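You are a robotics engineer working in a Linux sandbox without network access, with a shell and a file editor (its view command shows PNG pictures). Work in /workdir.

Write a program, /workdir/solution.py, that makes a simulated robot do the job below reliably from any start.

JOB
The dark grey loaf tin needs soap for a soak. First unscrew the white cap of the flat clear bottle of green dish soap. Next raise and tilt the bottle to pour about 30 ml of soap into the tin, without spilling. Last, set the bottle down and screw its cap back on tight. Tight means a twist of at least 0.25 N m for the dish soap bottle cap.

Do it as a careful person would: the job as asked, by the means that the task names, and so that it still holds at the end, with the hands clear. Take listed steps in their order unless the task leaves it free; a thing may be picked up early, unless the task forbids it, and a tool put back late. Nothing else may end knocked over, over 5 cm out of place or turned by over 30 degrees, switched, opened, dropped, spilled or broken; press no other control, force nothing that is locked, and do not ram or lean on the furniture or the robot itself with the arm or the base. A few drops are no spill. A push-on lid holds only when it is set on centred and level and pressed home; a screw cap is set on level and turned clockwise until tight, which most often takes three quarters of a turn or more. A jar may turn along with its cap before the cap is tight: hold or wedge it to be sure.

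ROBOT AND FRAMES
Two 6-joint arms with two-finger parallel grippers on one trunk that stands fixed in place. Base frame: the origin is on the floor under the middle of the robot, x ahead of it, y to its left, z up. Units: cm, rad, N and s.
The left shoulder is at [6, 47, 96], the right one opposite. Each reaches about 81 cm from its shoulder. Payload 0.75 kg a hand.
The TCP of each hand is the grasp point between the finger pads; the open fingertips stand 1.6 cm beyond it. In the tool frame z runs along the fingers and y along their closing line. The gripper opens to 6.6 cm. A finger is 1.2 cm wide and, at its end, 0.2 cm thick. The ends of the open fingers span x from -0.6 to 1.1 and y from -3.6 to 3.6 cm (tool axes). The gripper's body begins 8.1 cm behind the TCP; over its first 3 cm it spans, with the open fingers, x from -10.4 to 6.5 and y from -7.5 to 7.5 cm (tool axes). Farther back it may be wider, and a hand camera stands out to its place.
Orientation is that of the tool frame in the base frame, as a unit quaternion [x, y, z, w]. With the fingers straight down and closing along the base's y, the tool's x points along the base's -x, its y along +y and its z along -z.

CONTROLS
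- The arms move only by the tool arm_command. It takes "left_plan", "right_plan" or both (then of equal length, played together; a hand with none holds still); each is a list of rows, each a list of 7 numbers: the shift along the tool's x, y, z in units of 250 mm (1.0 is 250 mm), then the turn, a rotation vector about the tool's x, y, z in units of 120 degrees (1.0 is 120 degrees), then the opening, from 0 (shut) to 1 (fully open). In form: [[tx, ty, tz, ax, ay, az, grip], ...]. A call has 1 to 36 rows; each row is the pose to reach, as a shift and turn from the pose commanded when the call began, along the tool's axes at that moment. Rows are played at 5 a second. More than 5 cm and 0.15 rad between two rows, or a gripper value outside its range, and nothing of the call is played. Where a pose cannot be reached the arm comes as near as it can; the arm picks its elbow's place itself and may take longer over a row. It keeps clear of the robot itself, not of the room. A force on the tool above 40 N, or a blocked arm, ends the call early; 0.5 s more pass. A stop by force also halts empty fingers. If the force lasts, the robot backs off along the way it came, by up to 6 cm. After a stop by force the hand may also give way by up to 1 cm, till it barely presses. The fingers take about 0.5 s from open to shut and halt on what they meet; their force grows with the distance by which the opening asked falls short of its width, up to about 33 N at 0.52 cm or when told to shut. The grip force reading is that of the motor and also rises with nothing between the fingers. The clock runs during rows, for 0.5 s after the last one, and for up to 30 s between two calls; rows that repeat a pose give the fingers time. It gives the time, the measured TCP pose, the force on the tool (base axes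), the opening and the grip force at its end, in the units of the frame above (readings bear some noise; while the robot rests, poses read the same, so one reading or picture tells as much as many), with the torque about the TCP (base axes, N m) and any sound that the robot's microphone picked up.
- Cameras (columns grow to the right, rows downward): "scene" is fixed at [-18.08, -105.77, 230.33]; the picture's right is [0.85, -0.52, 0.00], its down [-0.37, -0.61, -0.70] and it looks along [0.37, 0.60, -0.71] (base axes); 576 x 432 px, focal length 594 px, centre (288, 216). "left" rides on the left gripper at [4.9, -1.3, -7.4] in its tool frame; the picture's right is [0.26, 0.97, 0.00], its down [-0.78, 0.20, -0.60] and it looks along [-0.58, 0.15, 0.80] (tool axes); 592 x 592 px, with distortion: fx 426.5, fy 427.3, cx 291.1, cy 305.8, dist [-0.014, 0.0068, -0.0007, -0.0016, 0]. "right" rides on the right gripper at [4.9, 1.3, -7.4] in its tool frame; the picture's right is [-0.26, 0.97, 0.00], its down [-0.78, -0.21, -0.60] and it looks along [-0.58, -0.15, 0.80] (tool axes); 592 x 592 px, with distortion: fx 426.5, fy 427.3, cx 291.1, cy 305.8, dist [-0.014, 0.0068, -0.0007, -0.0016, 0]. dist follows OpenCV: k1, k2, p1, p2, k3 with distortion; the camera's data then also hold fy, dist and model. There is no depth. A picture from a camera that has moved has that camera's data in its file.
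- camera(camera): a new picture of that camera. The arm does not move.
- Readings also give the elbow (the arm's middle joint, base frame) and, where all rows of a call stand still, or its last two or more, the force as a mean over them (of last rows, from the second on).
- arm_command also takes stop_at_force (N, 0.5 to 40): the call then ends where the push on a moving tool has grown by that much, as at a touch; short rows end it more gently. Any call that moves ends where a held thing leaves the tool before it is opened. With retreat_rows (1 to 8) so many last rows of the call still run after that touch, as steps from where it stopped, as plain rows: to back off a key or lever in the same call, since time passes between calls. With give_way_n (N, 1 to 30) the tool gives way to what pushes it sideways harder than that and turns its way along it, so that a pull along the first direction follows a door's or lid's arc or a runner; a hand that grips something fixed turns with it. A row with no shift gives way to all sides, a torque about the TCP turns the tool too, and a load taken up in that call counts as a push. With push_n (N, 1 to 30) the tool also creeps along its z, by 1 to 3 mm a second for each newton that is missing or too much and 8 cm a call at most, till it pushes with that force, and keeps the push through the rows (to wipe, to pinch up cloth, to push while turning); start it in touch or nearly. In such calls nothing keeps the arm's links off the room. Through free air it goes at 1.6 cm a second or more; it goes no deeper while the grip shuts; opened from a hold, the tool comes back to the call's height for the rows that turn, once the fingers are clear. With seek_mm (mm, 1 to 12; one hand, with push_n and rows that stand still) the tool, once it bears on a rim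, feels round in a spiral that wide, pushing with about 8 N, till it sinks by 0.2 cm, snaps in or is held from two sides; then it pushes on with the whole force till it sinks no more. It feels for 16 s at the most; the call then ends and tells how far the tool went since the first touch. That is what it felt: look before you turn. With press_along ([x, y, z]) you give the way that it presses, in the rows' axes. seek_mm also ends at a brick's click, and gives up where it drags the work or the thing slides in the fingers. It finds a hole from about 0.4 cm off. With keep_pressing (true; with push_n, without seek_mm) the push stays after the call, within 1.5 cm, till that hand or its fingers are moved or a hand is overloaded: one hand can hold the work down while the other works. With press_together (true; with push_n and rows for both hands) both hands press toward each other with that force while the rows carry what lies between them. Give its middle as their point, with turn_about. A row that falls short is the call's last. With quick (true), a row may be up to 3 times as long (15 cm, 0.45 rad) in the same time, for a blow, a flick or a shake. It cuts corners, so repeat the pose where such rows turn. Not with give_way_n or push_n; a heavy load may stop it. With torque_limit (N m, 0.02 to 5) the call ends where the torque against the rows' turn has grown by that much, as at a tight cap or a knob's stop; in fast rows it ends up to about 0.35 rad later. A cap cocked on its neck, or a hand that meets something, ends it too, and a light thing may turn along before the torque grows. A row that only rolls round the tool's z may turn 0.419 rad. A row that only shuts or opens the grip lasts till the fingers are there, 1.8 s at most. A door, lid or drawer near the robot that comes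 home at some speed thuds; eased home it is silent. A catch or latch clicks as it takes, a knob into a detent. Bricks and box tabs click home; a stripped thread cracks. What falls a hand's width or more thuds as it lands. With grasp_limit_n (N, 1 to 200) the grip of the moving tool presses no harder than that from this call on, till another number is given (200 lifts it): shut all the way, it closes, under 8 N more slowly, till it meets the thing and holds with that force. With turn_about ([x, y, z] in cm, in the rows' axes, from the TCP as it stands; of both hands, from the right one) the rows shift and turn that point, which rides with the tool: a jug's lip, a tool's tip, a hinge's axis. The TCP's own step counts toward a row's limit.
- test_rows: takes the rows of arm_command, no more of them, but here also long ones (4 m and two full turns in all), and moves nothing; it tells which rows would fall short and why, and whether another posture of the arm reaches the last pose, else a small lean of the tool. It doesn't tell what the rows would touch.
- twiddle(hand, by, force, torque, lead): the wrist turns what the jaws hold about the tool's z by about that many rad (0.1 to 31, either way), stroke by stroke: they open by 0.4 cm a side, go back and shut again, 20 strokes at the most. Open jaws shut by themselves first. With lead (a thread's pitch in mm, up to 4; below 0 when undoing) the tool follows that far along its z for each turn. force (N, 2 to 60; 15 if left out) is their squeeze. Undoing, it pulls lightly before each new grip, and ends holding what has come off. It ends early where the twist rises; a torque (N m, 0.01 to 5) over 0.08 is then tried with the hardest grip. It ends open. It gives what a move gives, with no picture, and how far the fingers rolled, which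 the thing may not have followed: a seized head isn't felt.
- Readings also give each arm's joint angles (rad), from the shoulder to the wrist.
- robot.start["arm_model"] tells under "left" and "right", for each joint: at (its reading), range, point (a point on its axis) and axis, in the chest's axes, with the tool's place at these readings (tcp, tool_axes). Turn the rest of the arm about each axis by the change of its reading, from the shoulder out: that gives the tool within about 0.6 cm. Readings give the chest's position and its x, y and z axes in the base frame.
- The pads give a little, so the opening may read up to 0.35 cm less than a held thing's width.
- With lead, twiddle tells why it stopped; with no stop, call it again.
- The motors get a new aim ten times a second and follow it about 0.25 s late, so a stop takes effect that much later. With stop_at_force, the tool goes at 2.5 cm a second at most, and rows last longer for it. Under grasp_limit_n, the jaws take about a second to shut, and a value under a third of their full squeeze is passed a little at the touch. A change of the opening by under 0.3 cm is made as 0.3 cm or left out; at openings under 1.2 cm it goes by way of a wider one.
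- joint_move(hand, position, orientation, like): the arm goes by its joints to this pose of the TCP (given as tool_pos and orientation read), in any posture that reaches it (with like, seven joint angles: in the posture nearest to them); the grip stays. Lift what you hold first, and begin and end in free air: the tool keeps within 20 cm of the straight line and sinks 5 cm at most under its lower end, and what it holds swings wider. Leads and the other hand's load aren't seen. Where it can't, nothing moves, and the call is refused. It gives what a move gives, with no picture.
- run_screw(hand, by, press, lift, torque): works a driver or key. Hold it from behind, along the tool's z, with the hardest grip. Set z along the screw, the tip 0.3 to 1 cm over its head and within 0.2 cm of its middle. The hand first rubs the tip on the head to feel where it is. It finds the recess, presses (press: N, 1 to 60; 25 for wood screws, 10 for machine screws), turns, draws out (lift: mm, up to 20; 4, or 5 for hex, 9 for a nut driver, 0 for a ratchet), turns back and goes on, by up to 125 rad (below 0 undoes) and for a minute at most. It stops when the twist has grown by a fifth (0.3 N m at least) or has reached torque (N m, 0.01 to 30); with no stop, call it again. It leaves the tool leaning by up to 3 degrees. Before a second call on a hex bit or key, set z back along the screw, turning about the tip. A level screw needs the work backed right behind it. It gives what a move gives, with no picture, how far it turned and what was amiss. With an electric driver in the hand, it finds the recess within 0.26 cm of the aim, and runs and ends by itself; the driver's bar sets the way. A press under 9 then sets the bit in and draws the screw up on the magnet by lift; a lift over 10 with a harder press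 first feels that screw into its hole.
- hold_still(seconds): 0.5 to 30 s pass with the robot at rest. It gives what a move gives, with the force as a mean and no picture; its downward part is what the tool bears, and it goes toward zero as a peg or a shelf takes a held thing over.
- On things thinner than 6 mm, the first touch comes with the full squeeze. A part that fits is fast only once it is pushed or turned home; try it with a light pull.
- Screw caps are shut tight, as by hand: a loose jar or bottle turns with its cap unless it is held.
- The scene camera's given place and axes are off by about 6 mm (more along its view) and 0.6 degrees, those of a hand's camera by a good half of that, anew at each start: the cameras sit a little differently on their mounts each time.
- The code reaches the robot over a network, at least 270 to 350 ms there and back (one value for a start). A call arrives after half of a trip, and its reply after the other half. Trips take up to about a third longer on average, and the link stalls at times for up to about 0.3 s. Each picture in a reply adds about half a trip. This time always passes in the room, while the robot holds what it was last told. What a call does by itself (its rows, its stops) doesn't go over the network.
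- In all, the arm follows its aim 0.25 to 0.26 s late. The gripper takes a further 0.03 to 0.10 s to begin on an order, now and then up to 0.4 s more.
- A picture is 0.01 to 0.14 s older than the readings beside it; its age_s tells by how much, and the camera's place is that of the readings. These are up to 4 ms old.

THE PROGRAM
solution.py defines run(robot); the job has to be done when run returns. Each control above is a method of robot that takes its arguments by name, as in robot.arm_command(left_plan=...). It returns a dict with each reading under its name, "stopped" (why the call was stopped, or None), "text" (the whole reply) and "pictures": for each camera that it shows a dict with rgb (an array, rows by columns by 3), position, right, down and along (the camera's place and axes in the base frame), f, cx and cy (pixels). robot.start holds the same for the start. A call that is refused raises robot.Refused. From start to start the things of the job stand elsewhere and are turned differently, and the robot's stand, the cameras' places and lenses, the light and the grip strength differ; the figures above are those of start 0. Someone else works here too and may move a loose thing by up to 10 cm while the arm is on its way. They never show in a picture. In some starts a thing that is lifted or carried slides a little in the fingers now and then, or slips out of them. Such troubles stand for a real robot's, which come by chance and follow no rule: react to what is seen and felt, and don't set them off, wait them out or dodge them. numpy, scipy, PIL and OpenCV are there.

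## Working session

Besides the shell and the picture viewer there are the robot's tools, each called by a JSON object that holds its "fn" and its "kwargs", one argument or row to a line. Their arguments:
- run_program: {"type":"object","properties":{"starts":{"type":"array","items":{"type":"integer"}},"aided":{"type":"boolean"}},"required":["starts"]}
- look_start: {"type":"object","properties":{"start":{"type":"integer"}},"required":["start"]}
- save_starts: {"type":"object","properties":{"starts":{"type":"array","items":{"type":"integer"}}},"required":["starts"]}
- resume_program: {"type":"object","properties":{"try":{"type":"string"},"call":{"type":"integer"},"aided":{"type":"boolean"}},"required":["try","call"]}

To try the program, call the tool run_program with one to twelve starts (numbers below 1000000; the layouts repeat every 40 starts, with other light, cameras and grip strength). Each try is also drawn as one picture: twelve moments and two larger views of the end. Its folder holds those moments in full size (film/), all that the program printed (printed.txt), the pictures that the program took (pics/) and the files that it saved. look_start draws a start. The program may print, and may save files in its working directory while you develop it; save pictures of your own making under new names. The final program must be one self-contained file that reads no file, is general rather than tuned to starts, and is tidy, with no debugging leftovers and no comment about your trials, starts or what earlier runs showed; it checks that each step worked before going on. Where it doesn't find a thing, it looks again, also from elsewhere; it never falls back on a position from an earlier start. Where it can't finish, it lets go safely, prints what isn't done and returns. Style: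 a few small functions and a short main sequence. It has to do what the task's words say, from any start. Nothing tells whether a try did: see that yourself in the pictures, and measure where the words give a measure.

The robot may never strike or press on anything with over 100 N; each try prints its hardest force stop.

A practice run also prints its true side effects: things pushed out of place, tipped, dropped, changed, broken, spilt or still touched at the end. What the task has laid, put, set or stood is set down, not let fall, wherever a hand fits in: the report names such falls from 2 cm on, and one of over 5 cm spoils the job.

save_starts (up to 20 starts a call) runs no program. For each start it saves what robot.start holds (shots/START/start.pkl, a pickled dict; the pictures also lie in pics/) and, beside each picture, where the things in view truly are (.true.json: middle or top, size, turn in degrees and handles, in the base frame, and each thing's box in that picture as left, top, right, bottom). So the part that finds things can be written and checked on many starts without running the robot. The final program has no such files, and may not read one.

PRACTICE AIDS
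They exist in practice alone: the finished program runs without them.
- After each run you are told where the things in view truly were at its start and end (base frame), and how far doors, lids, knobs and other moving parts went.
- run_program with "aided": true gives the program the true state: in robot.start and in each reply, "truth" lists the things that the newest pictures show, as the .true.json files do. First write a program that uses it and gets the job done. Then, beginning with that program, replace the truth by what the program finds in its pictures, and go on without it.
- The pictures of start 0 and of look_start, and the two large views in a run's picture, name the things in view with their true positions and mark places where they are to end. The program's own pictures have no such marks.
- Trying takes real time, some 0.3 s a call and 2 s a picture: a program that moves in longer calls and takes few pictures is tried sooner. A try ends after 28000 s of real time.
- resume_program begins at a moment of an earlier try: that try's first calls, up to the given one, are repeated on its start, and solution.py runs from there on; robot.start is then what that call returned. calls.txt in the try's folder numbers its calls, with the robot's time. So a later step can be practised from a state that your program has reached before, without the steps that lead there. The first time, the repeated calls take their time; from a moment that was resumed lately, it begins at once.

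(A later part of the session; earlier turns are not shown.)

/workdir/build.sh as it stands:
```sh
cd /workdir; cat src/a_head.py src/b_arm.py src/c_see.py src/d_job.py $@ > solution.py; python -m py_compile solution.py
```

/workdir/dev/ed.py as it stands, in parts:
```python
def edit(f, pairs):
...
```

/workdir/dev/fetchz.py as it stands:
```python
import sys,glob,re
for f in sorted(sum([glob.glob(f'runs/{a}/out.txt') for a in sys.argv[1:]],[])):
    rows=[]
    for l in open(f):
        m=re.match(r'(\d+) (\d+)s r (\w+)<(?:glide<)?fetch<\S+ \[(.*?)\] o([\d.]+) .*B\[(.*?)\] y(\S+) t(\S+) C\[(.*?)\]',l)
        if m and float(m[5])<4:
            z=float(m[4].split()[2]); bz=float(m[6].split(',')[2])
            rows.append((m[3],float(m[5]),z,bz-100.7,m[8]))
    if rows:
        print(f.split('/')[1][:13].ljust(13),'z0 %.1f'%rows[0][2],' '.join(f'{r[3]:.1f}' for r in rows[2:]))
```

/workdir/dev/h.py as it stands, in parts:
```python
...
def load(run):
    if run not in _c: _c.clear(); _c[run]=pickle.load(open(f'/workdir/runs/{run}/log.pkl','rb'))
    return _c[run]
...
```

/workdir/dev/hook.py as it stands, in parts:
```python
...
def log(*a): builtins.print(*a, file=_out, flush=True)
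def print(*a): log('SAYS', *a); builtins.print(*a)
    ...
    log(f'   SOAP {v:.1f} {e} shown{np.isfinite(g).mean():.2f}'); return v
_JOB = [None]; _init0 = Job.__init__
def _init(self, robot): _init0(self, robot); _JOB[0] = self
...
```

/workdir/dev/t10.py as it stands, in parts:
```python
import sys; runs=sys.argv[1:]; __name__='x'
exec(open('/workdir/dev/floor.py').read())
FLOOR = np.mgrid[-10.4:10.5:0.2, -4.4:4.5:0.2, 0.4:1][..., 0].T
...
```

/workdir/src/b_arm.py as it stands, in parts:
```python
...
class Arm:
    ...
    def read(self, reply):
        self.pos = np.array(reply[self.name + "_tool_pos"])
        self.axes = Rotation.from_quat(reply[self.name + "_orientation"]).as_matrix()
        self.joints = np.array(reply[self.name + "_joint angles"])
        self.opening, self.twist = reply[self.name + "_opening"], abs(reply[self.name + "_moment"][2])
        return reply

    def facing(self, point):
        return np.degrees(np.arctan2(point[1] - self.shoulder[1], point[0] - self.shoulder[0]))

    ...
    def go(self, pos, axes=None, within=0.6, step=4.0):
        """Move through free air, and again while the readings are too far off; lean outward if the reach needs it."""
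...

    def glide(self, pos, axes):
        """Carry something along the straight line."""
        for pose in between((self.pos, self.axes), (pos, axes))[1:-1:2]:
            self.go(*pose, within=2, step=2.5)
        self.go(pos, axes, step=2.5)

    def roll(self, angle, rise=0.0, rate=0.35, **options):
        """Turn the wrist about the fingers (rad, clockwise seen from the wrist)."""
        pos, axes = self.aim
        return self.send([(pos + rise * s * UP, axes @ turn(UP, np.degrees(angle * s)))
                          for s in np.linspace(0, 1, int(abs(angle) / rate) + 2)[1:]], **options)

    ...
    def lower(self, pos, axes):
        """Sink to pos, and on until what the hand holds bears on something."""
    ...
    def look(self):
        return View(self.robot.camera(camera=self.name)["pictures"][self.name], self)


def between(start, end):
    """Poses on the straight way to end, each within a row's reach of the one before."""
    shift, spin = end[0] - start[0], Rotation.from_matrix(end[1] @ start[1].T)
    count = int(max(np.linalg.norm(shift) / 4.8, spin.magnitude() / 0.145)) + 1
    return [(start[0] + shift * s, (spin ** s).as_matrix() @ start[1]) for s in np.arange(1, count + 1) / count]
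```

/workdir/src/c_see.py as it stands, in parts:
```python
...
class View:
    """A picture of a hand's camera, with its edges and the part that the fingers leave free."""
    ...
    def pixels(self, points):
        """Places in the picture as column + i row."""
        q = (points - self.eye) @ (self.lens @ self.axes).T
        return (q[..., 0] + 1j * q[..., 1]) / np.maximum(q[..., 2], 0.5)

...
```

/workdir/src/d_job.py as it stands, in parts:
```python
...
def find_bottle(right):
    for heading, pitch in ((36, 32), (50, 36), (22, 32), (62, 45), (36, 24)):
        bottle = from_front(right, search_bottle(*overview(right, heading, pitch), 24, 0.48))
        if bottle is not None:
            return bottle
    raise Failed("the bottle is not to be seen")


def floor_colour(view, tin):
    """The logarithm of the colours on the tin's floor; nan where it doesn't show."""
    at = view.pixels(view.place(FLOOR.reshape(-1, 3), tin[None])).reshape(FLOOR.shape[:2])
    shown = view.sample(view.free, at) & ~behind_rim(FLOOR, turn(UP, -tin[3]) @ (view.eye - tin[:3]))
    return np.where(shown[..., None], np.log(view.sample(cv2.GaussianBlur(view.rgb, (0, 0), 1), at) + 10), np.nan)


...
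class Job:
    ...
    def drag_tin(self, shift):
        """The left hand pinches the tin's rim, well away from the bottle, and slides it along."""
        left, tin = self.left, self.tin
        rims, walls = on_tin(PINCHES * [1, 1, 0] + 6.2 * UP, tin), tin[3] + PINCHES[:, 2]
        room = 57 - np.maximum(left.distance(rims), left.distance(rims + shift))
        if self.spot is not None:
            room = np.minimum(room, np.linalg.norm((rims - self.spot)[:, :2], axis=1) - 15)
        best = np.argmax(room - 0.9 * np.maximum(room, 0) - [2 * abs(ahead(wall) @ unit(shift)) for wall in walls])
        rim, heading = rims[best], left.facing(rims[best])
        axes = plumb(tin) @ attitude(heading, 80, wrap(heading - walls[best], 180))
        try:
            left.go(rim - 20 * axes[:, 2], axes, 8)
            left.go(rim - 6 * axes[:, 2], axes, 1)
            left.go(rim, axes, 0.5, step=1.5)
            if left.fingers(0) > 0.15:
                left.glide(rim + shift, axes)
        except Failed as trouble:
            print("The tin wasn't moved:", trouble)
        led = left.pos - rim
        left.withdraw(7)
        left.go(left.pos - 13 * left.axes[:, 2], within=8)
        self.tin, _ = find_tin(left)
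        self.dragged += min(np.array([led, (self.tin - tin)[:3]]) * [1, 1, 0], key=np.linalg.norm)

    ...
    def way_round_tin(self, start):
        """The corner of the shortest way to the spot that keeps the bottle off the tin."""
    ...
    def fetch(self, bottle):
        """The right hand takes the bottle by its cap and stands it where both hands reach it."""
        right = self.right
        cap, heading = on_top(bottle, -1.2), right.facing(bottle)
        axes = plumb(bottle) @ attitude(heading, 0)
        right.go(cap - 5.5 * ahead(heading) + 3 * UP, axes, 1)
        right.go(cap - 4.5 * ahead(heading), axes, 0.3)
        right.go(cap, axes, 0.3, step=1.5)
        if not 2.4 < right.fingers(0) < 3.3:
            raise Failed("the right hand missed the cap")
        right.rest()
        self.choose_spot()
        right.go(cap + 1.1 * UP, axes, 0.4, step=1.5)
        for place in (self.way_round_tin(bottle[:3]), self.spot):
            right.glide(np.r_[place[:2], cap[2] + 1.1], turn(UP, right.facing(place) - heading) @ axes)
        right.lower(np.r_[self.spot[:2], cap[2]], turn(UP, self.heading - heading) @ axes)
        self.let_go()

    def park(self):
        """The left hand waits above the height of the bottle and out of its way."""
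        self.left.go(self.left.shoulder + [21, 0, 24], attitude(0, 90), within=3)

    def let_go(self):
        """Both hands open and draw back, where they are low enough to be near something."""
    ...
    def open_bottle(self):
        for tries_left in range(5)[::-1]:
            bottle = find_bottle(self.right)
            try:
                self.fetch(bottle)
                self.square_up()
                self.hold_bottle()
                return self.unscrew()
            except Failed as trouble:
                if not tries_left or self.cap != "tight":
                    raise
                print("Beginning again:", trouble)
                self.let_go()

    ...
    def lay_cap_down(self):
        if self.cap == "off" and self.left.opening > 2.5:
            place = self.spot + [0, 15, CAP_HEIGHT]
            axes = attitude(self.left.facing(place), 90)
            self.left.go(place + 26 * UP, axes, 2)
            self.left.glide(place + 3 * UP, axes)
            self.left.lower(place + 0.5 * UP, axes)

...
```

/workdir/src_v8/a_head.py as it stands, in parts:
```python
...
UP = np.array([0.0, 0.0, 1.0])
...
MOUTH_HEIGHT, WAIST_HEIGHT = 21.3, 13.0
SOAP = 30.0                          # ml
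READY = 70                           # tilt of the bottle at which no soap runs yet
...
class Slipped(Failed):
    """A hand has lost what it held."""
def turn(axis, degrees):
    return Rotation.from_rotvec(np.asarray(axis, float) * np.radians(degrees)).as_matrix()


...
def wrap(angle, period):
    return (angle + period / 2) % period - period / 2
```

```bash
cd /workdir && python - <<'E'
import sys; sys.path.insert(0,'dev')
from ed import edit
edit('src/b_arm.py',[(("    def glide(self","    def roll(self"),"")])
edit('src/d_job.py',[
("left.glide(rim + shift, axes)","left.go(rim + shift, axes, step=2.5)"),
("self.left.glide(place + 3 * UP, axes)","self.left.go(place + 3 * UP, axes, step=2.5)"),
(("        right.go(cap + 1.1 * UP","    def park(self"),'''        way = [(cap + 1.3 * UP, axes)]
        for place in (self.way_round_tin(bottle[:3]), self.spot):
            way += between(way[-1], (np.r_[place[:2], cap[2] + 1.3], turn(UP, right.facing(place) - heading) @ axes))
        first = right.look()
        for pose in way:
            right.go(*pose, within=0.5, step=2)
            if slide(first, right.look()) > 0.4:
                right.lower(right.pos, right.axes)
                raise Slipped("the bottle slid in the right hand")
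        right.lower(right.pos - 1.3 * UP, right.axes)
        self.let_go()

'''),
("def floor_colour(",'''def slide(first, view):
    """By how many cm the cap between the fingers has shifted since the first picture."""
    at, scale = first.pixels(first.pivot), first.lens[0, 0] / np.linalg.norm(first.pivot - first.eye)
    then, now = (ndimage.gaussian_filter(v.edges * v.free, 1.5) for v in (first, view))
    rows, columns = np.indices(then.shape)
    then *= np.abs(columns + 1j * rows - at) < 1.7 * scale
    likeness = np.fft.ifft2(np.fft.fft2(now) * np.conj(np.fft.fft2(then))).real
    shift = np.hypot(wrap(rows, len(rows)), wrap(columns, len(columns.T))) / scale
    return shift.flat[np.argmax(likeness * (shift < 3))]


def floor_colour('''),
("for tries_left in range(5)[::-1]:\n            bottle = find_bottle","for tries_left in range(8)[::-1]:\n            bottle = find_bottle"),
])
s=open('dev/hook.py').read()
s=s.replace("_JOB = [None];","""_slide0 = slide
def slide(a, b):
    v = _slide0(a, b); log(f'   SLIDE {v:.2f}'); return v
_JOB = [None];""")
open('dev/hook.py','w').write(s)
open('dev/t21.py','w').write('''
class Done(Exception): pass
def _sq(self): raise Done()
Job.square_up = _sq
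_run1 = _run
def _run(robot):
    try: _run1(robot)
    except Done: pass
''')
E
cat > dev/held.py <<'E'
import sys,glob,pickle,re,numpy as np,time
src=''.join(open(f'/workdir/src/{n}.py').read() for n in ('a_head','b_arm','c_see','d_job')); exec(src)
class A: pass
def views(d):
    L=pickle.load(open(d+'/log.pkl','rb')); groups=[[]]
    for p in L:
        if p['cam']!='right' or 'close_in' in p['tag'] or 'overview' in p['tag']:
            if groups[-1]: groups.append([])
            continue
        a=A(); r=p['last']
        if 'right_tool_pos' not in r: continue
        a.pos=np.array(r['right_tool_pos']); a.axes=Rotation.from_quat(r['right_orientation']).as_matrix(); a.opening=r['right_opening']
        T={t['name']:t for t in p['r']['truth']}
        groups[-1].append((View(p['pic'],a),T['dish soap bottle cap']['centre'][2]-a.pos[2],T['dish soap bottle']['tilt']))
    return [g for g in groups if g]
if __name__=='__main__':
  for d in sorted(sum([glob.glob(f'/workdir/runs/{a}') for a in sys.argv[1:]],[])):
    for g in views(d):
        print(d[-9:],' '.join(f'{slide(g[0][0],v):.2f}({g[0][1]-z:.1f})' for v,z,t in g[1:]),'tilt',g[-1][2])
E
python dev/held.py 057_start135; sh build.sh dev/hook.py dev/t21.py
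```

```text
_start135 2.90(2.2) 1.12(2.3) tilt 3
```

{"fn": "run_program", "kwargs": {
  "starts": [135,116,81,113,129,84,109,124,96,133],
  "aided": true
}}

```text
start 135: the program ran to its end; ended at 161 s after 61 calls; force stops 0; side effects: none; picture: runs/058_start135/film.png
truly, at the start (base frame, cm): dish soap bottle middle [60.2, -24.0, 100.7], turned 162.0 degrees; loaf tin middle [53.3, 14.9, 93.5], turned -177.0 degrees; dish brush middle [32.0, 70.0, 92.0], turned -90.0 degrees; dish soap bottle cap middle [60.2, -24.0, 110.8], turned 162.0 degrees; mug of coffee middle [59.0, 61.5, 94.7], turned -120.0 degrees; porridge bowl middle [60.5, 33.5, 93.4], turned -90.0 degrees; used fork middle [60.0, 46.0, 91.1], turned -6.0 degrees; greasy spoon middle [60.0, 51.0, 90.9], turned 3.0 degrees
truly, at the end (base frame, cm): dish soap bottle middle [34.3, 17.8, 100.7], turned -154.0 degrees; loaf tin middle [53.3, 14.9, 93.5], turned -177.0 degrees; dish soap bottle cap middle [34.3, 17.8, 110.8], turned -154.0 degrees
truly, parts that move: tap spout turns from 0 (shut) to -70 (open) degrees: 0 at the start, 0 to 0 on the way, 0 at the end; tap lever turns from 0 (shut) to 26 (open) degrees: 0 at the start, 0 to 0 on the way, 0 at the end; tap temperature collar turns from 0 (shut) to 88 (open) degrees: -0 at the start, -0 to -0 on the way, -0 at the end; top drawer slides from 0 (shut) to 420 (open) mm: 0 at the start, 0 to 0 on the way, 0 at the end

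start 116: the program ran to its end; ended at 125 s after 57 calls; force stops 0; side effects: none; picture: runs/058_start116/film.png
truly, at the start (base frame, cm): dish soap bottle middle [66.7, -22.2, 100.7], turned -91.0 degrees; loaf tin middle [57.0, 17.0, 93.5], turned 0.0 degrees; dish brush middle [32.0, 70.0, 92.0], turned -90.0 degrees; mug of coffee middle [59.0, 61.5, 94.7], turned -120.0 degrees; porridge bowl middle [60.5, 33.5, 93.4], turned -90.0 degrees; used fork middle [60.0, 46.0, 91.1], turned -6.0 degrees; greasy spoon middle [60.0, 51.0, 90.9], turned 3.0 degrees; dish soap bottle cap middle [66.7, -22.2, 110.8], turned -91.0 degrees
truly, at the end (base frame, cm): dish soap bottle middle [33.2, 19.1, 100.7], turned -46.0 degrees; loaf tin middle [57.0, 17.0, 93.5], turned 0.0 degrees; dish soap bottle cap middle [33.2, 19.1, 110.8], turned -46.0 degrees; dish brush middle [32.0, 70.0, 92.0], turned -90.0 degrees; top drawer middle [47.5, 8.4, 77.4], slid to 0.0 (shut 0.0, open 42.0)
truly, parts that move: tap spout turns from 0 (shut) to -70 (open) degrees: 0 at the start, 0 to 0 on the way, 0 at the end; tap lever turns from 0 (shut) to 26 (open) degrees: 0 at the start, 0 to 0 on the way, 0 at the end; spray bottle trigger turns from 0 (shut) to 20 (open) degrees: -0 at the start, -0 to -0 on the way, -0 at the end; top drawer slides from 0 (shut) to 420 (open) mm: 0 at the start, 0 to 0 on the way, 0 at the end

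start 81: the program ran to its end; ended at 210 s after 86 calls; force stops 0; side effects: none; picture: runs/058_start81/film.png
truly, at the start (base frame, cm): dish soap bottle middle [48.3, -7.8, 100.7], turned 42.0 degrees; loaf tin middle [53.1, 14.1, 93.5], turned -82.0 degrees; porridge bowl middle [60.5, 43.5, 93.4], turned -90.0 degrees; dish brush middle [32.0, 80.0, 92.0], turned -90.0 degrees; used fork middle [60.0, 56.0, 91.1], turned -6.0 degrees; dish soap bottle cap middle [48.3, -7.8, 110.8], turned 42.0 degrees; greasy spoon middle [60.0, 61.0, 90.9], turned 3.0 degrees; mug of coffee middle [59.0, 71.5, 94.7], turned -120.0 degrees
truly, at the end (base frame, cm): dish soap bottle middle [31.4, 18.8, 100.7], turned 68.0 degrees; loaf tin middle [53.1, 14.1, 93.5], turned -82.0 degrees; dish soap bottle cap middle [31.4, 18.8, 110.8], turned 68.0 degrees; top drawer middle [47.5, 18.4, 77.4], slid to 0.0 (shut 0.0, open 42.0); porridge bowl middle [60.5, 43.5, 93.4], turned -90.0 degrees
truly, parts that move: top drawer slides from 0 (shut) to 420 (open) mm: 0 at the start, 0 to 0 on the way, 0 at the end
Beginning again: the bottle slid in the right hand

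start 113: the program ran to its end; ended at 203 s after 84 calls; force stops 0; side effects: none; picture: runs/058_start113/film.png
truly, at the start (base frame, cm): dish soap bottle middle [55.7, -6.0, 100.7], turned -117.0 degrees; loaf tin middle [55.3, 19.1, 93.5], turned 87.0 degrees; porridge bowl middle [60.5, 43.5, 93.4], turned -90.0 degrees; dish brush middle [32.0, 80.0, 92.0], turned -90.0 degrees; used fork middle [60.0, 56.0, 91.1], turned -6.0 degrees; greasy spoon middle [60.0, 61.0, 90.9], turned 3.0 degrees; mug of coffee middle [59.0, 71.5, 94.7], turned -120.0 degrees
truly, at the end (base frame, cm): dish soap bottle middle [32.4, 19.7, 100.7], turned -86.0 degrees; loaf tin middle [55.3, 19.1, 93.5], turned 87.0 degrees; dish soap bottle cap middle [32.4, 19.7, 110.8], turned -86.0 degrees; top drawer middle [47.5, 18.4, 77.4], slid to 0.0 (shut 0.0, open 42.0); porridge bowl middle [60.5, 43.5, 93.4], turned -90.0 degrees
truly, parts that move: tap spout turns from 0 (shut) to -70 (open) degrees: 0 at the start, 0 to 0 on the way, 0 at the end; tap lever turns from 0 (shut) to 26 (open) degrees: 0 at the start, 0 to 0 on the way, 0 at the end; top drawer slides from 0 (shut) to 420 (open) mm: 0 at the start, 0 to 0 on the way, 0 at the end; tap temperature collar turns from 0 (shut) to 88 (open) degrees: -0 at the start, -0 to -0 on the way, -0 at the end
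Beginning again: the bottle slid in the right hand

start 129: the program ran to its end; ended at 200 s after 80 calls; force stops 0; side effects: none; picture: runs/058_start129/film.png
truly, at the start (base frame, cm): dish soap bottle middle [51.4, -2.8, 100.7], turned 35.0 degrees; loaf tin middle [52.0, 27.0, 93.5], turned -90.0 degrees; porridge bowl middle [60.5, 48.5, 93.4], turned -90.0 degrees; dish brush middle [32.0, 85.0, 92.0], turned -90.0 degrees; used fork middle [60.0, 61.0, 91.1], turned -6.0 degrees
truly, at the end (base frame, cm): dish soap bottle middle [30.8, 19.6, 100.7], turned 59.0 degrees; loaf tin middle [52.0, 27.0, 93.5], turned -90.0 degrees; dish soap bottle cap middle [30.8, 19.6, 110.8], turned 59.0 degrees; porridge bowl middle [60.5, 48.5, 93.4], turned -90.0 degrees; top drawer middle [47.5, 23.4, 77.4], slid to 0.0 (shut 0.0, open 42.0)
truly, parts that move: tap lever turns from 0 (shut) to 26 (open) degrees: 0 at the start, 0 to 0 on the way, 0 at the end; top drawer slides from 0 (shut) to 420 (open) mm: 0 at the start, 0 to 0 on the way, 0 at the end
Beginning again: the bottle slid in the right hand

start 84: the program ran to its end; ended at 120 s after 59 calls; force stops 0; side effects: none; picture: runs/058_start84/film.png
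truly, at the start (base frame, cm): dish soap bottle middle [68.7, -18.0, 100.7], turned -29.0 degrees; loaf tin middle [53.1, 8.1, 93.5], turned -80.0 degrees; dish brush middle [32.0, 70.0, 92.0], turned -90.0 degrees; mug of coffee middle [59.0, 61.5, 94.7], turned -120.0 degrees; porridge bowl middle [60.5, 33.5, 93.4], turned -90.0 degrees; used fork middle [60.0, 46.0, 91.1], turned -6.0 degrees; greasy spoon middle [60.0, 51.0, 90.9], turned 3.0 degrees; dish soap bottle cap middle [68.7, -18.0, 110.8], turned -29.0 degrees
truly, at the end (base frame, cm): dish soap bottle middle [32.3, 20.2, 100.7], turned 15.0 degrees; loaf tin middle [53.1, 8.1, 93.5], turned -80.0 degrees; dish soap bottle cap middle [32.3, 20.2, 110.8], turned 15.0 degrees; top drawer middle [47.5, 8.4, 77.4], slid to 0.0 (shut 0.0, open 42.0)
truly, parts that move: tap spout turns from 0 (shut) to -70 (open) degrees: 0 at the start, 0 to 0 on the way, 0 at the end; tap lever turns from 0 (shut) to 26 (open) degrees: 0 at the start, 0 to 0 on the way, 0 at the end; spray bottle trigger turns from 0 (shut) to 20 (open) degrees: -0 at the start, -0 to -0 on the way, -0 at the end; top drawer slides from 0 (shut) to 420 (open) mm: 0 at the start, 0 to 0 on the way, 0 at the end

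start 109: the program ran to its end; ended at 210 s after 95 calls; force stops 0; side effects: none; picture: runs/058_start109/film.png
truly, at the start (base frame, cm): dish soap bottle middle [68.1, -18.2, 100.7], turned 54.0 degrees; loaf tin middle [55.2, 6.8, 93.5], turned 93.0 degrees; dish brush middle [32.0, 70.0, 92.0], turned -90.0 degrees; mug of coffee middle [59.0, 61.5, 94.7], turned -120.0 degrees; porridge bowl middle [60.5, 33.5, 93.4], turned -90.0 degrees; used fork middle [60.0, 46.0, 91.1], turned -6.0 degrees; greasy spoon middle [60.0, 51.0, 90.9], turned 3.0 degrees
truly, at the end (base frame, cm): dish soap bottle middle [34.9, 18.6, 100.7], turned 93.0 degrees; loaf tin middle [55.2, 6.8, 93.5], turned 93.0 degrees; dish soap bottle cap middle [34.9, 18.6, 110.8], turned 93.0 degrees; top drawer middle [47.5, 8.4, 77.4], slid to 0.0 (shut 0.0, open 42.0); mug of coffee middle [59.0, 61.5, 94.7], turned -120.0 degrees
truly, parts that move: tap spout turns from 0 (shut) to -70 (open) degrees: 0 at the start, 0 to 0 on the way, 0 at the end; tap lever turns from 0 (shut) to 26 (open) degrees: 0 at the start, 0 to 0 on the way, 0 at the end; tap temperature collar turns from 0 (shut) to 88 (open) degrees: -0 at the start, -0 to -0 on the way, -0 at the end; top drawer slides from 0 (shut) to 420 (open) mm: 0 at the start, 0 to 0 on the way, 0 at the end
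Beginning again: the bottle slid in the right hand

start 124: the program ran to its end; ended at 122 s after 58 calls; force stops 0; side effects: none; picture: runs/058_start124/film.png
truly, at the start (base frame, cm): dish soap bottle middle [68.7, -18.0, 100.7], turned -29.0 degrees; loaf tin middle [53.1, 8.1, 93.5], turned -80.0 degrees; dish brush middle [32.0, 70.0, 92.0], turned -90.0 degrees; mug of coffee middle [59.0, 61.5, 94.7], turned -120.0 degrees; porridge bowl middle [60.5, 33.5, 93.4], turned -90.0 degrees; used fork middle [60.0, 46.0, 91.1], turned -6.0 degrees; dish soap bottle cap middle [68.7, -18.0, 110.8], turned -29.0 degrees; greasy spoon middle [60.0, 51.0, 90.9], turned 3.0 degrees
truly, at the end (base frame, cm): dish soap bottle middle [30.9, 21.7, 100.7], turned 16.0 degrees; loaf tin middle [53.1, 8.1, 93.5], turned -80.0 degrees; dish soap bottle cap middle [30.9, 21.7, 110.8], turned 16.0 degrees
truly, parts that move: tap spout turns from 0 (shut) to -70 (open) degrees: 0 at the start, 0 to 0 on the way, 0 at the end; tap lever turns from 0 (shut) to 26 (open) degrees: 0 at the start, 0 to 0 on the way, 0 at the end; tap temperature collar turns from 0 (shut) to 88 (open) degrees: -0 at the start, -0 to -0 on the way, -0 at the end; spray bottle trigger turns from 0 (shut) to 20 (open) degrees: -0 at the start, -0 to -0 on the way, -0 at the end; top drawer slides from 0 (shut) to 420 (open) mm: 0 at the start, 0 to 0 on the way, 0 at the end

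start 96: the program ran to its end; ended at 117 s after 54 calls; force stops 0; side effects: none; picture: runs/058_start96/film.png
truly, at the start (base frame, cm): dish soap bottle middle [69.1, -11.8, 100.7], turned -27.0 degrees; loaf tin middle [62.3, 14.7, 93.5], turned 73.0 degrees; dish brush middle [42.0, 80.0, 92.0], turned -90.0 degrees
truly, at the end (base frame, cm): dish soap bottle middle [42.5, 21.2, 100.7], turned 6.0 degrees; loaf tin middle [62.3, 14.7, 93.5], turned 73.0 degrees; dish soap bottle cap middle [42.5, 21.2, 110.8], turned 6.0 degrees; top drawer middle [57.5, 18.4, 77.4], slid to 0.0 (shut 0.0, open 42.0); dish brush middle [42.0, 80.0, 92.0], turned -90.0 degrees
truly, parts that move: tap spout turns from 0 (shut) to -70 (open) degrees: 0 at the start, 0 to 0 on the way, 0 at the end; tap lever turns from 0 (shut) to 26 (open) degrees: 0 at the start, 0 to 0 on the way, 0 at the end; tap temperature collar turns from 0 (shut) to 88 (open) degrees: -0 at the start, -0 to -0 on the way, -0 at the end; top drawer slides from 0 (shut) to 420 (open) mm: 0 at the start, 0 to 0 on the way, 0 at the end

start 133: the program ran to its end; ended at 167 s after 64 calls; force stops 0; side effects: none; picture: runs/058_start133/film.png
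truly, at the start (base frame, cm): dish soap bottle middle [66.8, -20.9, 100.7], turned 102.0 degrees; loaf tin middle [59.4, 13.3, 93.5], turned 173.0 degrees; dish brush middle [32.0, 70.0, 92.0], turned -90.0 degrees; mug of coffee middle [59.0, 61.5, 94.7], turned -120.0 degrees; porridge bowl middle [60.5, 33.5, 93.4], turned -90.0 degrees; dish soap bottle cap middle [66.8, -20.9, 110.8], turned 102.0 degrees; used fork middle [60.0, 46.0, 91.1], turned -6.0 degrees; greasy spoon middle [60.0, 51.0, 90.9], turned 3.0 degrees
truly, at the end (base frame, cm): dish soap bottle middle [31.6, 19.8, 100.7], turned 147.0 degrees; loaf tin middle [59.4, 13.3, 93.5], turned 173.0 degrees; dish soap bottle cap middle [31.6, 19.8, 110.8], turned 147.0 degrees; dish brush middle [32.0, 70.0, 92.0], turned -90.0 degrees; top drawer middle [47.5, 8.4, 77.4], slid to 0.0 (shut 0.0, open 42.0)
truly, parts that move: tap spout turns from 0 (shut) to -70 (open) degrees: 0 at the start, 0 to 0 on the way, 0 at the end; tap lever turns from 0 (shut) to 26 (open) degrees: 0 at the start, 0 to 0 on the way, 0 at the end; spray bottle trigger turns from 0 (shut) to 20 (open) degrees: -0 at the start, -0 to -0 on the way, -0 at the end; top drawer slides from 0 (shut) to 420 (open) mm: 0 at the start, 0 to 0 on the way, 0 at the end
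```

```bash
cd /workdir && python dev/held.py "058_*" | sed 's/0\.00(/0(/g; s/(-0.0)/(0)/g; s/(0.0)/(0)/g'; python dev/fetchz.py "058_*"
```

```text
_start109 0(0) 1.01(2.3) tilt 0
_start109 0(-0.1) 0(0) 0(-0.1) 0(-0.1) 0(-0.1) 0(-0.1) 0(0) 0(-0.1) 0(-0.1) 0(-0.2) 0(-0.3) 0(-0.3) 0(-0.4) tilt 0
_start113 1.03(1.5) tilt 1
_start113 0(-0.1) 0(0) 0(0) 0(0) 0(0) 0(0) 0.02(0) 0.02(0) 0(0) 0.02(-0.1) tilt 0
_start116 0(-0.2) 0(0) 0(0) 0(0) 0(0.1) 0(0) 0(0.1) 0(0.1) 0(0.1) 0.02(0.2) 0(0.2) 0(0.2) 0.03(0.1) tilt 0
_start124 0(-0.1) 0(0.1) 0(0.1) 0(0.1) 0(0.1) 0(0.1) 0(0.1) 0(0.1) 0(0.1) 0.02(0.2) 0.02(0.2) 0.02(0.2) 0.02(0.3) 0.02(0.5) tilt 1
_start129 0(-0.1) 0(0) 1.65(1.7) tilt 2
_start129 0(0) 0(0) 0(0) 0(-0.1) 0(-0.1) 0(-0.1) 0(0) tilt 0
_start133 0(0) 0(0) 0(0) 0(0) 0(0) 0(0) 0(0) 0(0) 0(0) 0(0) 0(-0.1) 0.03(0.1) 0.02(-0.1) tilt 1
_start135 0(-0.1) 0(0) 0(0) 0(0) 0(0) 0(0) 0(0) 0(0) 0(0) 0(0) 0(0) 0(0) 0(0) tilt 2
8_start81 0(0) 0(0) 1.10(1.7) tilt 1
8_start81 0(0) 0(0) 0(0) 0(-0.1) 0(-0.1) 0(-0.2) 0(-0.2) 0.02(-0.3) 0.02(-0.4) tilt 1
8_start84 0(0) 0.02(0) 0(0.1) 0(0.1) 0(0.1) 0(0.1) 0(0.1) 0(0.1) 0(0) 0(0.1) 0.02(0.2) 0.02(0.3) 0.02(0.3) 0.02(0.4) tilt 2
8_start96 0(0) 0(0.1) 0(0) 0(0) 0(0) 0(0) 0(0) 0(0) 0(-0.1) 0.02(-0.1) 0.02(-0.1) tilt 0
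058_start109  z0 110.0 0.4 1.9 0.0 0.0 0.0 0.0 0.0 0.0 0.1 0.1 0.6 1.4 1.3 1.5 1.4 1.5 1.5 1.0 1.2 1.3 1.1 1.7 1.4 1.5 0.0 0.0
058_start113  z0 110.5 0.1 0.0 0.2 0.3 0.0 0.0 0.1 0.9 1.3 1.3 1.3 1.2 0.8 1.1 1.1 1.2 1.2 0.0 0.0
058_start116  z0 111.2 0.0 1.2 1.4 1.2 1.4 1.0 1.2 1.1 0.8 1.1 0.8 1.0 0.9 0.9 0.0 0.0
058_start124  z0 111.0 0.2 0.3 0.9 1.4 1.5 1.5 1.5 1.4 1.3 1.4 1.2 1.1 1.2 0.9 1.0 0.7 0.0 0.0
058_start129  z0 111.2 0.7 1.6 1.5 0.0 0.0 0.0 0.1 0.1 0.0 1.1 1.2 1.5 0.9 1.4 1.3 1.3 0.2 0.0
058_start133  z0 109.7 0.0 1.1 1.4 1.8 1.7 1.7 1.5 1.9 1.6 1.7 1.7 1.5 1.7 1.7 1.7 0.3 0.1
058_start135  z0 110.8 0.0 1.3 1.2 1.2 1.4 1.3 1.0 1.4 1.0 1.3 1.3 1.1 1.2 1.2 0.1 0.1
058_start81   z0 110.4 0.1 1.4 1.3 0.0 0.0 0.1 0.0 0.0 0.7 1.3 1.0 1.6 1.6 1.5 1.6 1.6 1.6 1.7 1.5 0.0 0.0
058_start84   z0 110.7 0.0 0.5 1.1 1.5 1.5 1.4 1.4 1.4 1.3 1.4 1.1 1.1 1.2 1.0 0.9 0.9 0.1 0.1
058_start96   z0 111.4 0.1 1.0 1.1 1.4 1.2 1.3 1.2 1.0 1.0 1.3 1.1 1.0 0.0 0.0
```

```bash
cd /workdir && sed -i 's/cap + 1.3 \* UP/cap + LIFT * UP/; s/cap\[2\] + 1.3\]/cap[2] + LIFT]/; s/right.pos - 1.3 \* UP/right.pos - LIFT * UP/' src/d_job.py && python - <<'E'
import sys; sys.path.insert(0,'/workdir/dev')
from ed import edit
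edit('src/a_head.py',[("SOAP = 30.0 ","LIFT = 1.15                          # how high the bottle is carried by its cap\nSOAP = 30.0 ")])
E
for r in 056_start133 056_start135 058_start133 058_start135; do echo $r; grep -A1 -E "PIC[0-9]+ right (overview|close_in)" runs/$r/out.txt | grep FIT | head -6 | cut -c1-120; done
python - <<'E'
import glob,re
v=[]
for f in sorted(glob.glob('/workdir/runs/05[4568]_*/out.txt')+glob.glob('/workdir/runs/04[25]_*/out.txt')):
    L=open(f).read().split('\n')
    i=next((i for i,l in enumerate(L) if 'PIC' in l and 'right overview' in l),None)
    if i: v.append((float(L[i+1].split()[2]),'MISS' in L[i+1],f.split('/')[3]))
print(len(v),sorted(v)[:14])
E
python dev/v1.py 056_start135 1 3
```

```text
056_start133
   FIT BOTTLE 0.45 [ 56.43 -13.81  90.05 175.7   -6.32  -0.8 ] err[-10.37   7.09   0.05] yaw74 MISS
   FIT BOTTLE 0.43 [ 54.12 -10.34  89.09  84.22   1.16  -7.45] err[-12.68  10.56  -0.91] yaw-18 MISS
   FIT BOTTLE 0.69 [ 66.51 -21.14  89.59  99.39  -0.33   1.44] err[-0.29 -0.24 -0.41] yaw-3
   FIT BOTTLE 0.69 [ 66.82 -21.47  89.36 103.92   0.11   0.51] err[ 0.02 -0.57 -0.64] yaw2
   FIT BOTTLE 0.67 [ 67.18 -21.3   89.44  99.5   -0.18   0.82] err[ 0.38 -0.4  -0.56] yaw-2
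   FIT BOTTLE 0.77 [31.33 19.05 89.44 79.62 -1.31  0.81] err[ 0.63 -0.65 -0.56] yaw2
056_start135
   FIT BOTTLE 0.44 [ 56.5  -23.23  90.3   11.98   4.22  -4.67] err[-3.7   0.77  0.3 ] yaw30
   FIT BOTTLE 0.35 [ 66.09  -1.72  89.44 200.54   0.41   4.18] err[ 5.89 22.28 -0.56] yaw39 MISS
   FIT BOTTLE 0.60 [ 59.27 -24.72  90.17 343.23  -0.1   -3.23] err[-0.93 -0.72  0.17] yaw1
   FIT BOTTLE 0.68 [ 59.02 -22.58  90.14 164.27  -0.99  -3.47] err[-1.18  1.42  0.14] yaw2
   FIT BOTTLE 0.66 [ 59.29 -22.52  90.25 165.77  -0.82  -3.2 ] err[-0.91  1.48  0.25] yaw4
   FIT BOTTLE 0.42 [ 56.58 -16.79  89.12  29.52   1.46  -5.51] err[24.88 -4.59 17.82] yaw38 MISS
058_start133
   FIT BOTTLE 0.44 [ 53.96 -17.96  88.83  29.47   2.45  -4.62] err[-12.84   2.94  -1.17] yaw-73 MISS
   FIT BOTTLE 0.37 [ 56.77  -5.49  89.47 207.29   1.63  -0.32] err[-10.03  15.41  -0.53] yaw-75 MISS
   FIT BOTTLE 0.68 [ 66.71 -20.86  89.65 100.38  -0.65   1.69] err[-0.09  0.04 -0.35] yaw-2
   FIT BOTTLE 0.70 [ 66.84 -21.44  89.25 102.04   0.08   0.3 ] err[ 0.04 -0.54 -0.75] yaw0
   FIT BOTTLE 0.67 [ 67.14 -21.3   89.44  99.71  -0.19   0.47] err[ 0.34 -0.4  -0.56] yaw-2
058_start135
   FIT BOTTLE 0.42 [ 55.07 -18.08  89.41  29.11   3.26  -7.11] err[-5.13  5.92 -0.59] yaw47 MISS
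   FIT BOTTLE 0.33 [ 61.96  -3.27  89.88 197.34   1.31   0.71] err[ 1.76 20.73 -0.12] yaw35 MISS
   FIT BOTTLE 0.59 [ 60.13 -24.43  89.97 161.24  -0.44  -2.02] err[-0.07 -0.43 -0.03] yaw-1
   FIT BOTTLE 0.71 [ 58.96 -22.67  90.11 164.21  -0.77  -3.6 ] err[-1.24  1.33  0.11] yaw2
   FIT BOTTLE 0.65 [ 59.31 -22.49  90.27 164.41  -1.05  -3.  ] err[-0.89  1.51  0.27] yaw2
70 [(0.42, True, '058_start135'), (0.43, True, '054_start93'), (0.44, False, '056_start135'), (0.44, True, '042_start93'), (0.44, True, '058_start133'), (0.45, True, '056_start133'), (0.56, False, '042_start94'), (0.56, False, '055_start120'), (0.57, False, '042_start80'), (0.57, False, '056_start131'), (0.57, False, '056_start142'), (0.58, False, '055_start122'), (0.59, False, '054_start97'), (0.59, False, '056_start132')]
```

View /tmp/v.png

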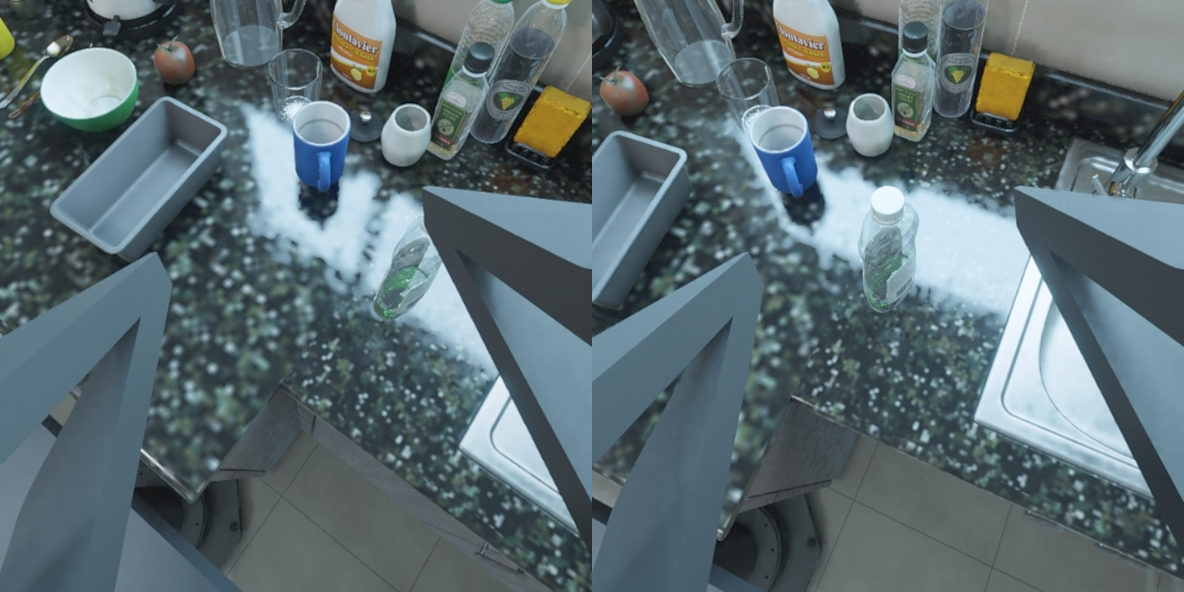

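```bash
cd /workdir && sed -i 's/((36, 32), (50, 36), (22, 32), (62, 45), (36, 24))/((36, 32), (22, 32), (50, 36), (62, 45), (36, 24))/' src/d_job.py && sh build.sh dev/hook.py && cp -r src src_v9
```

```text
(no output)
```

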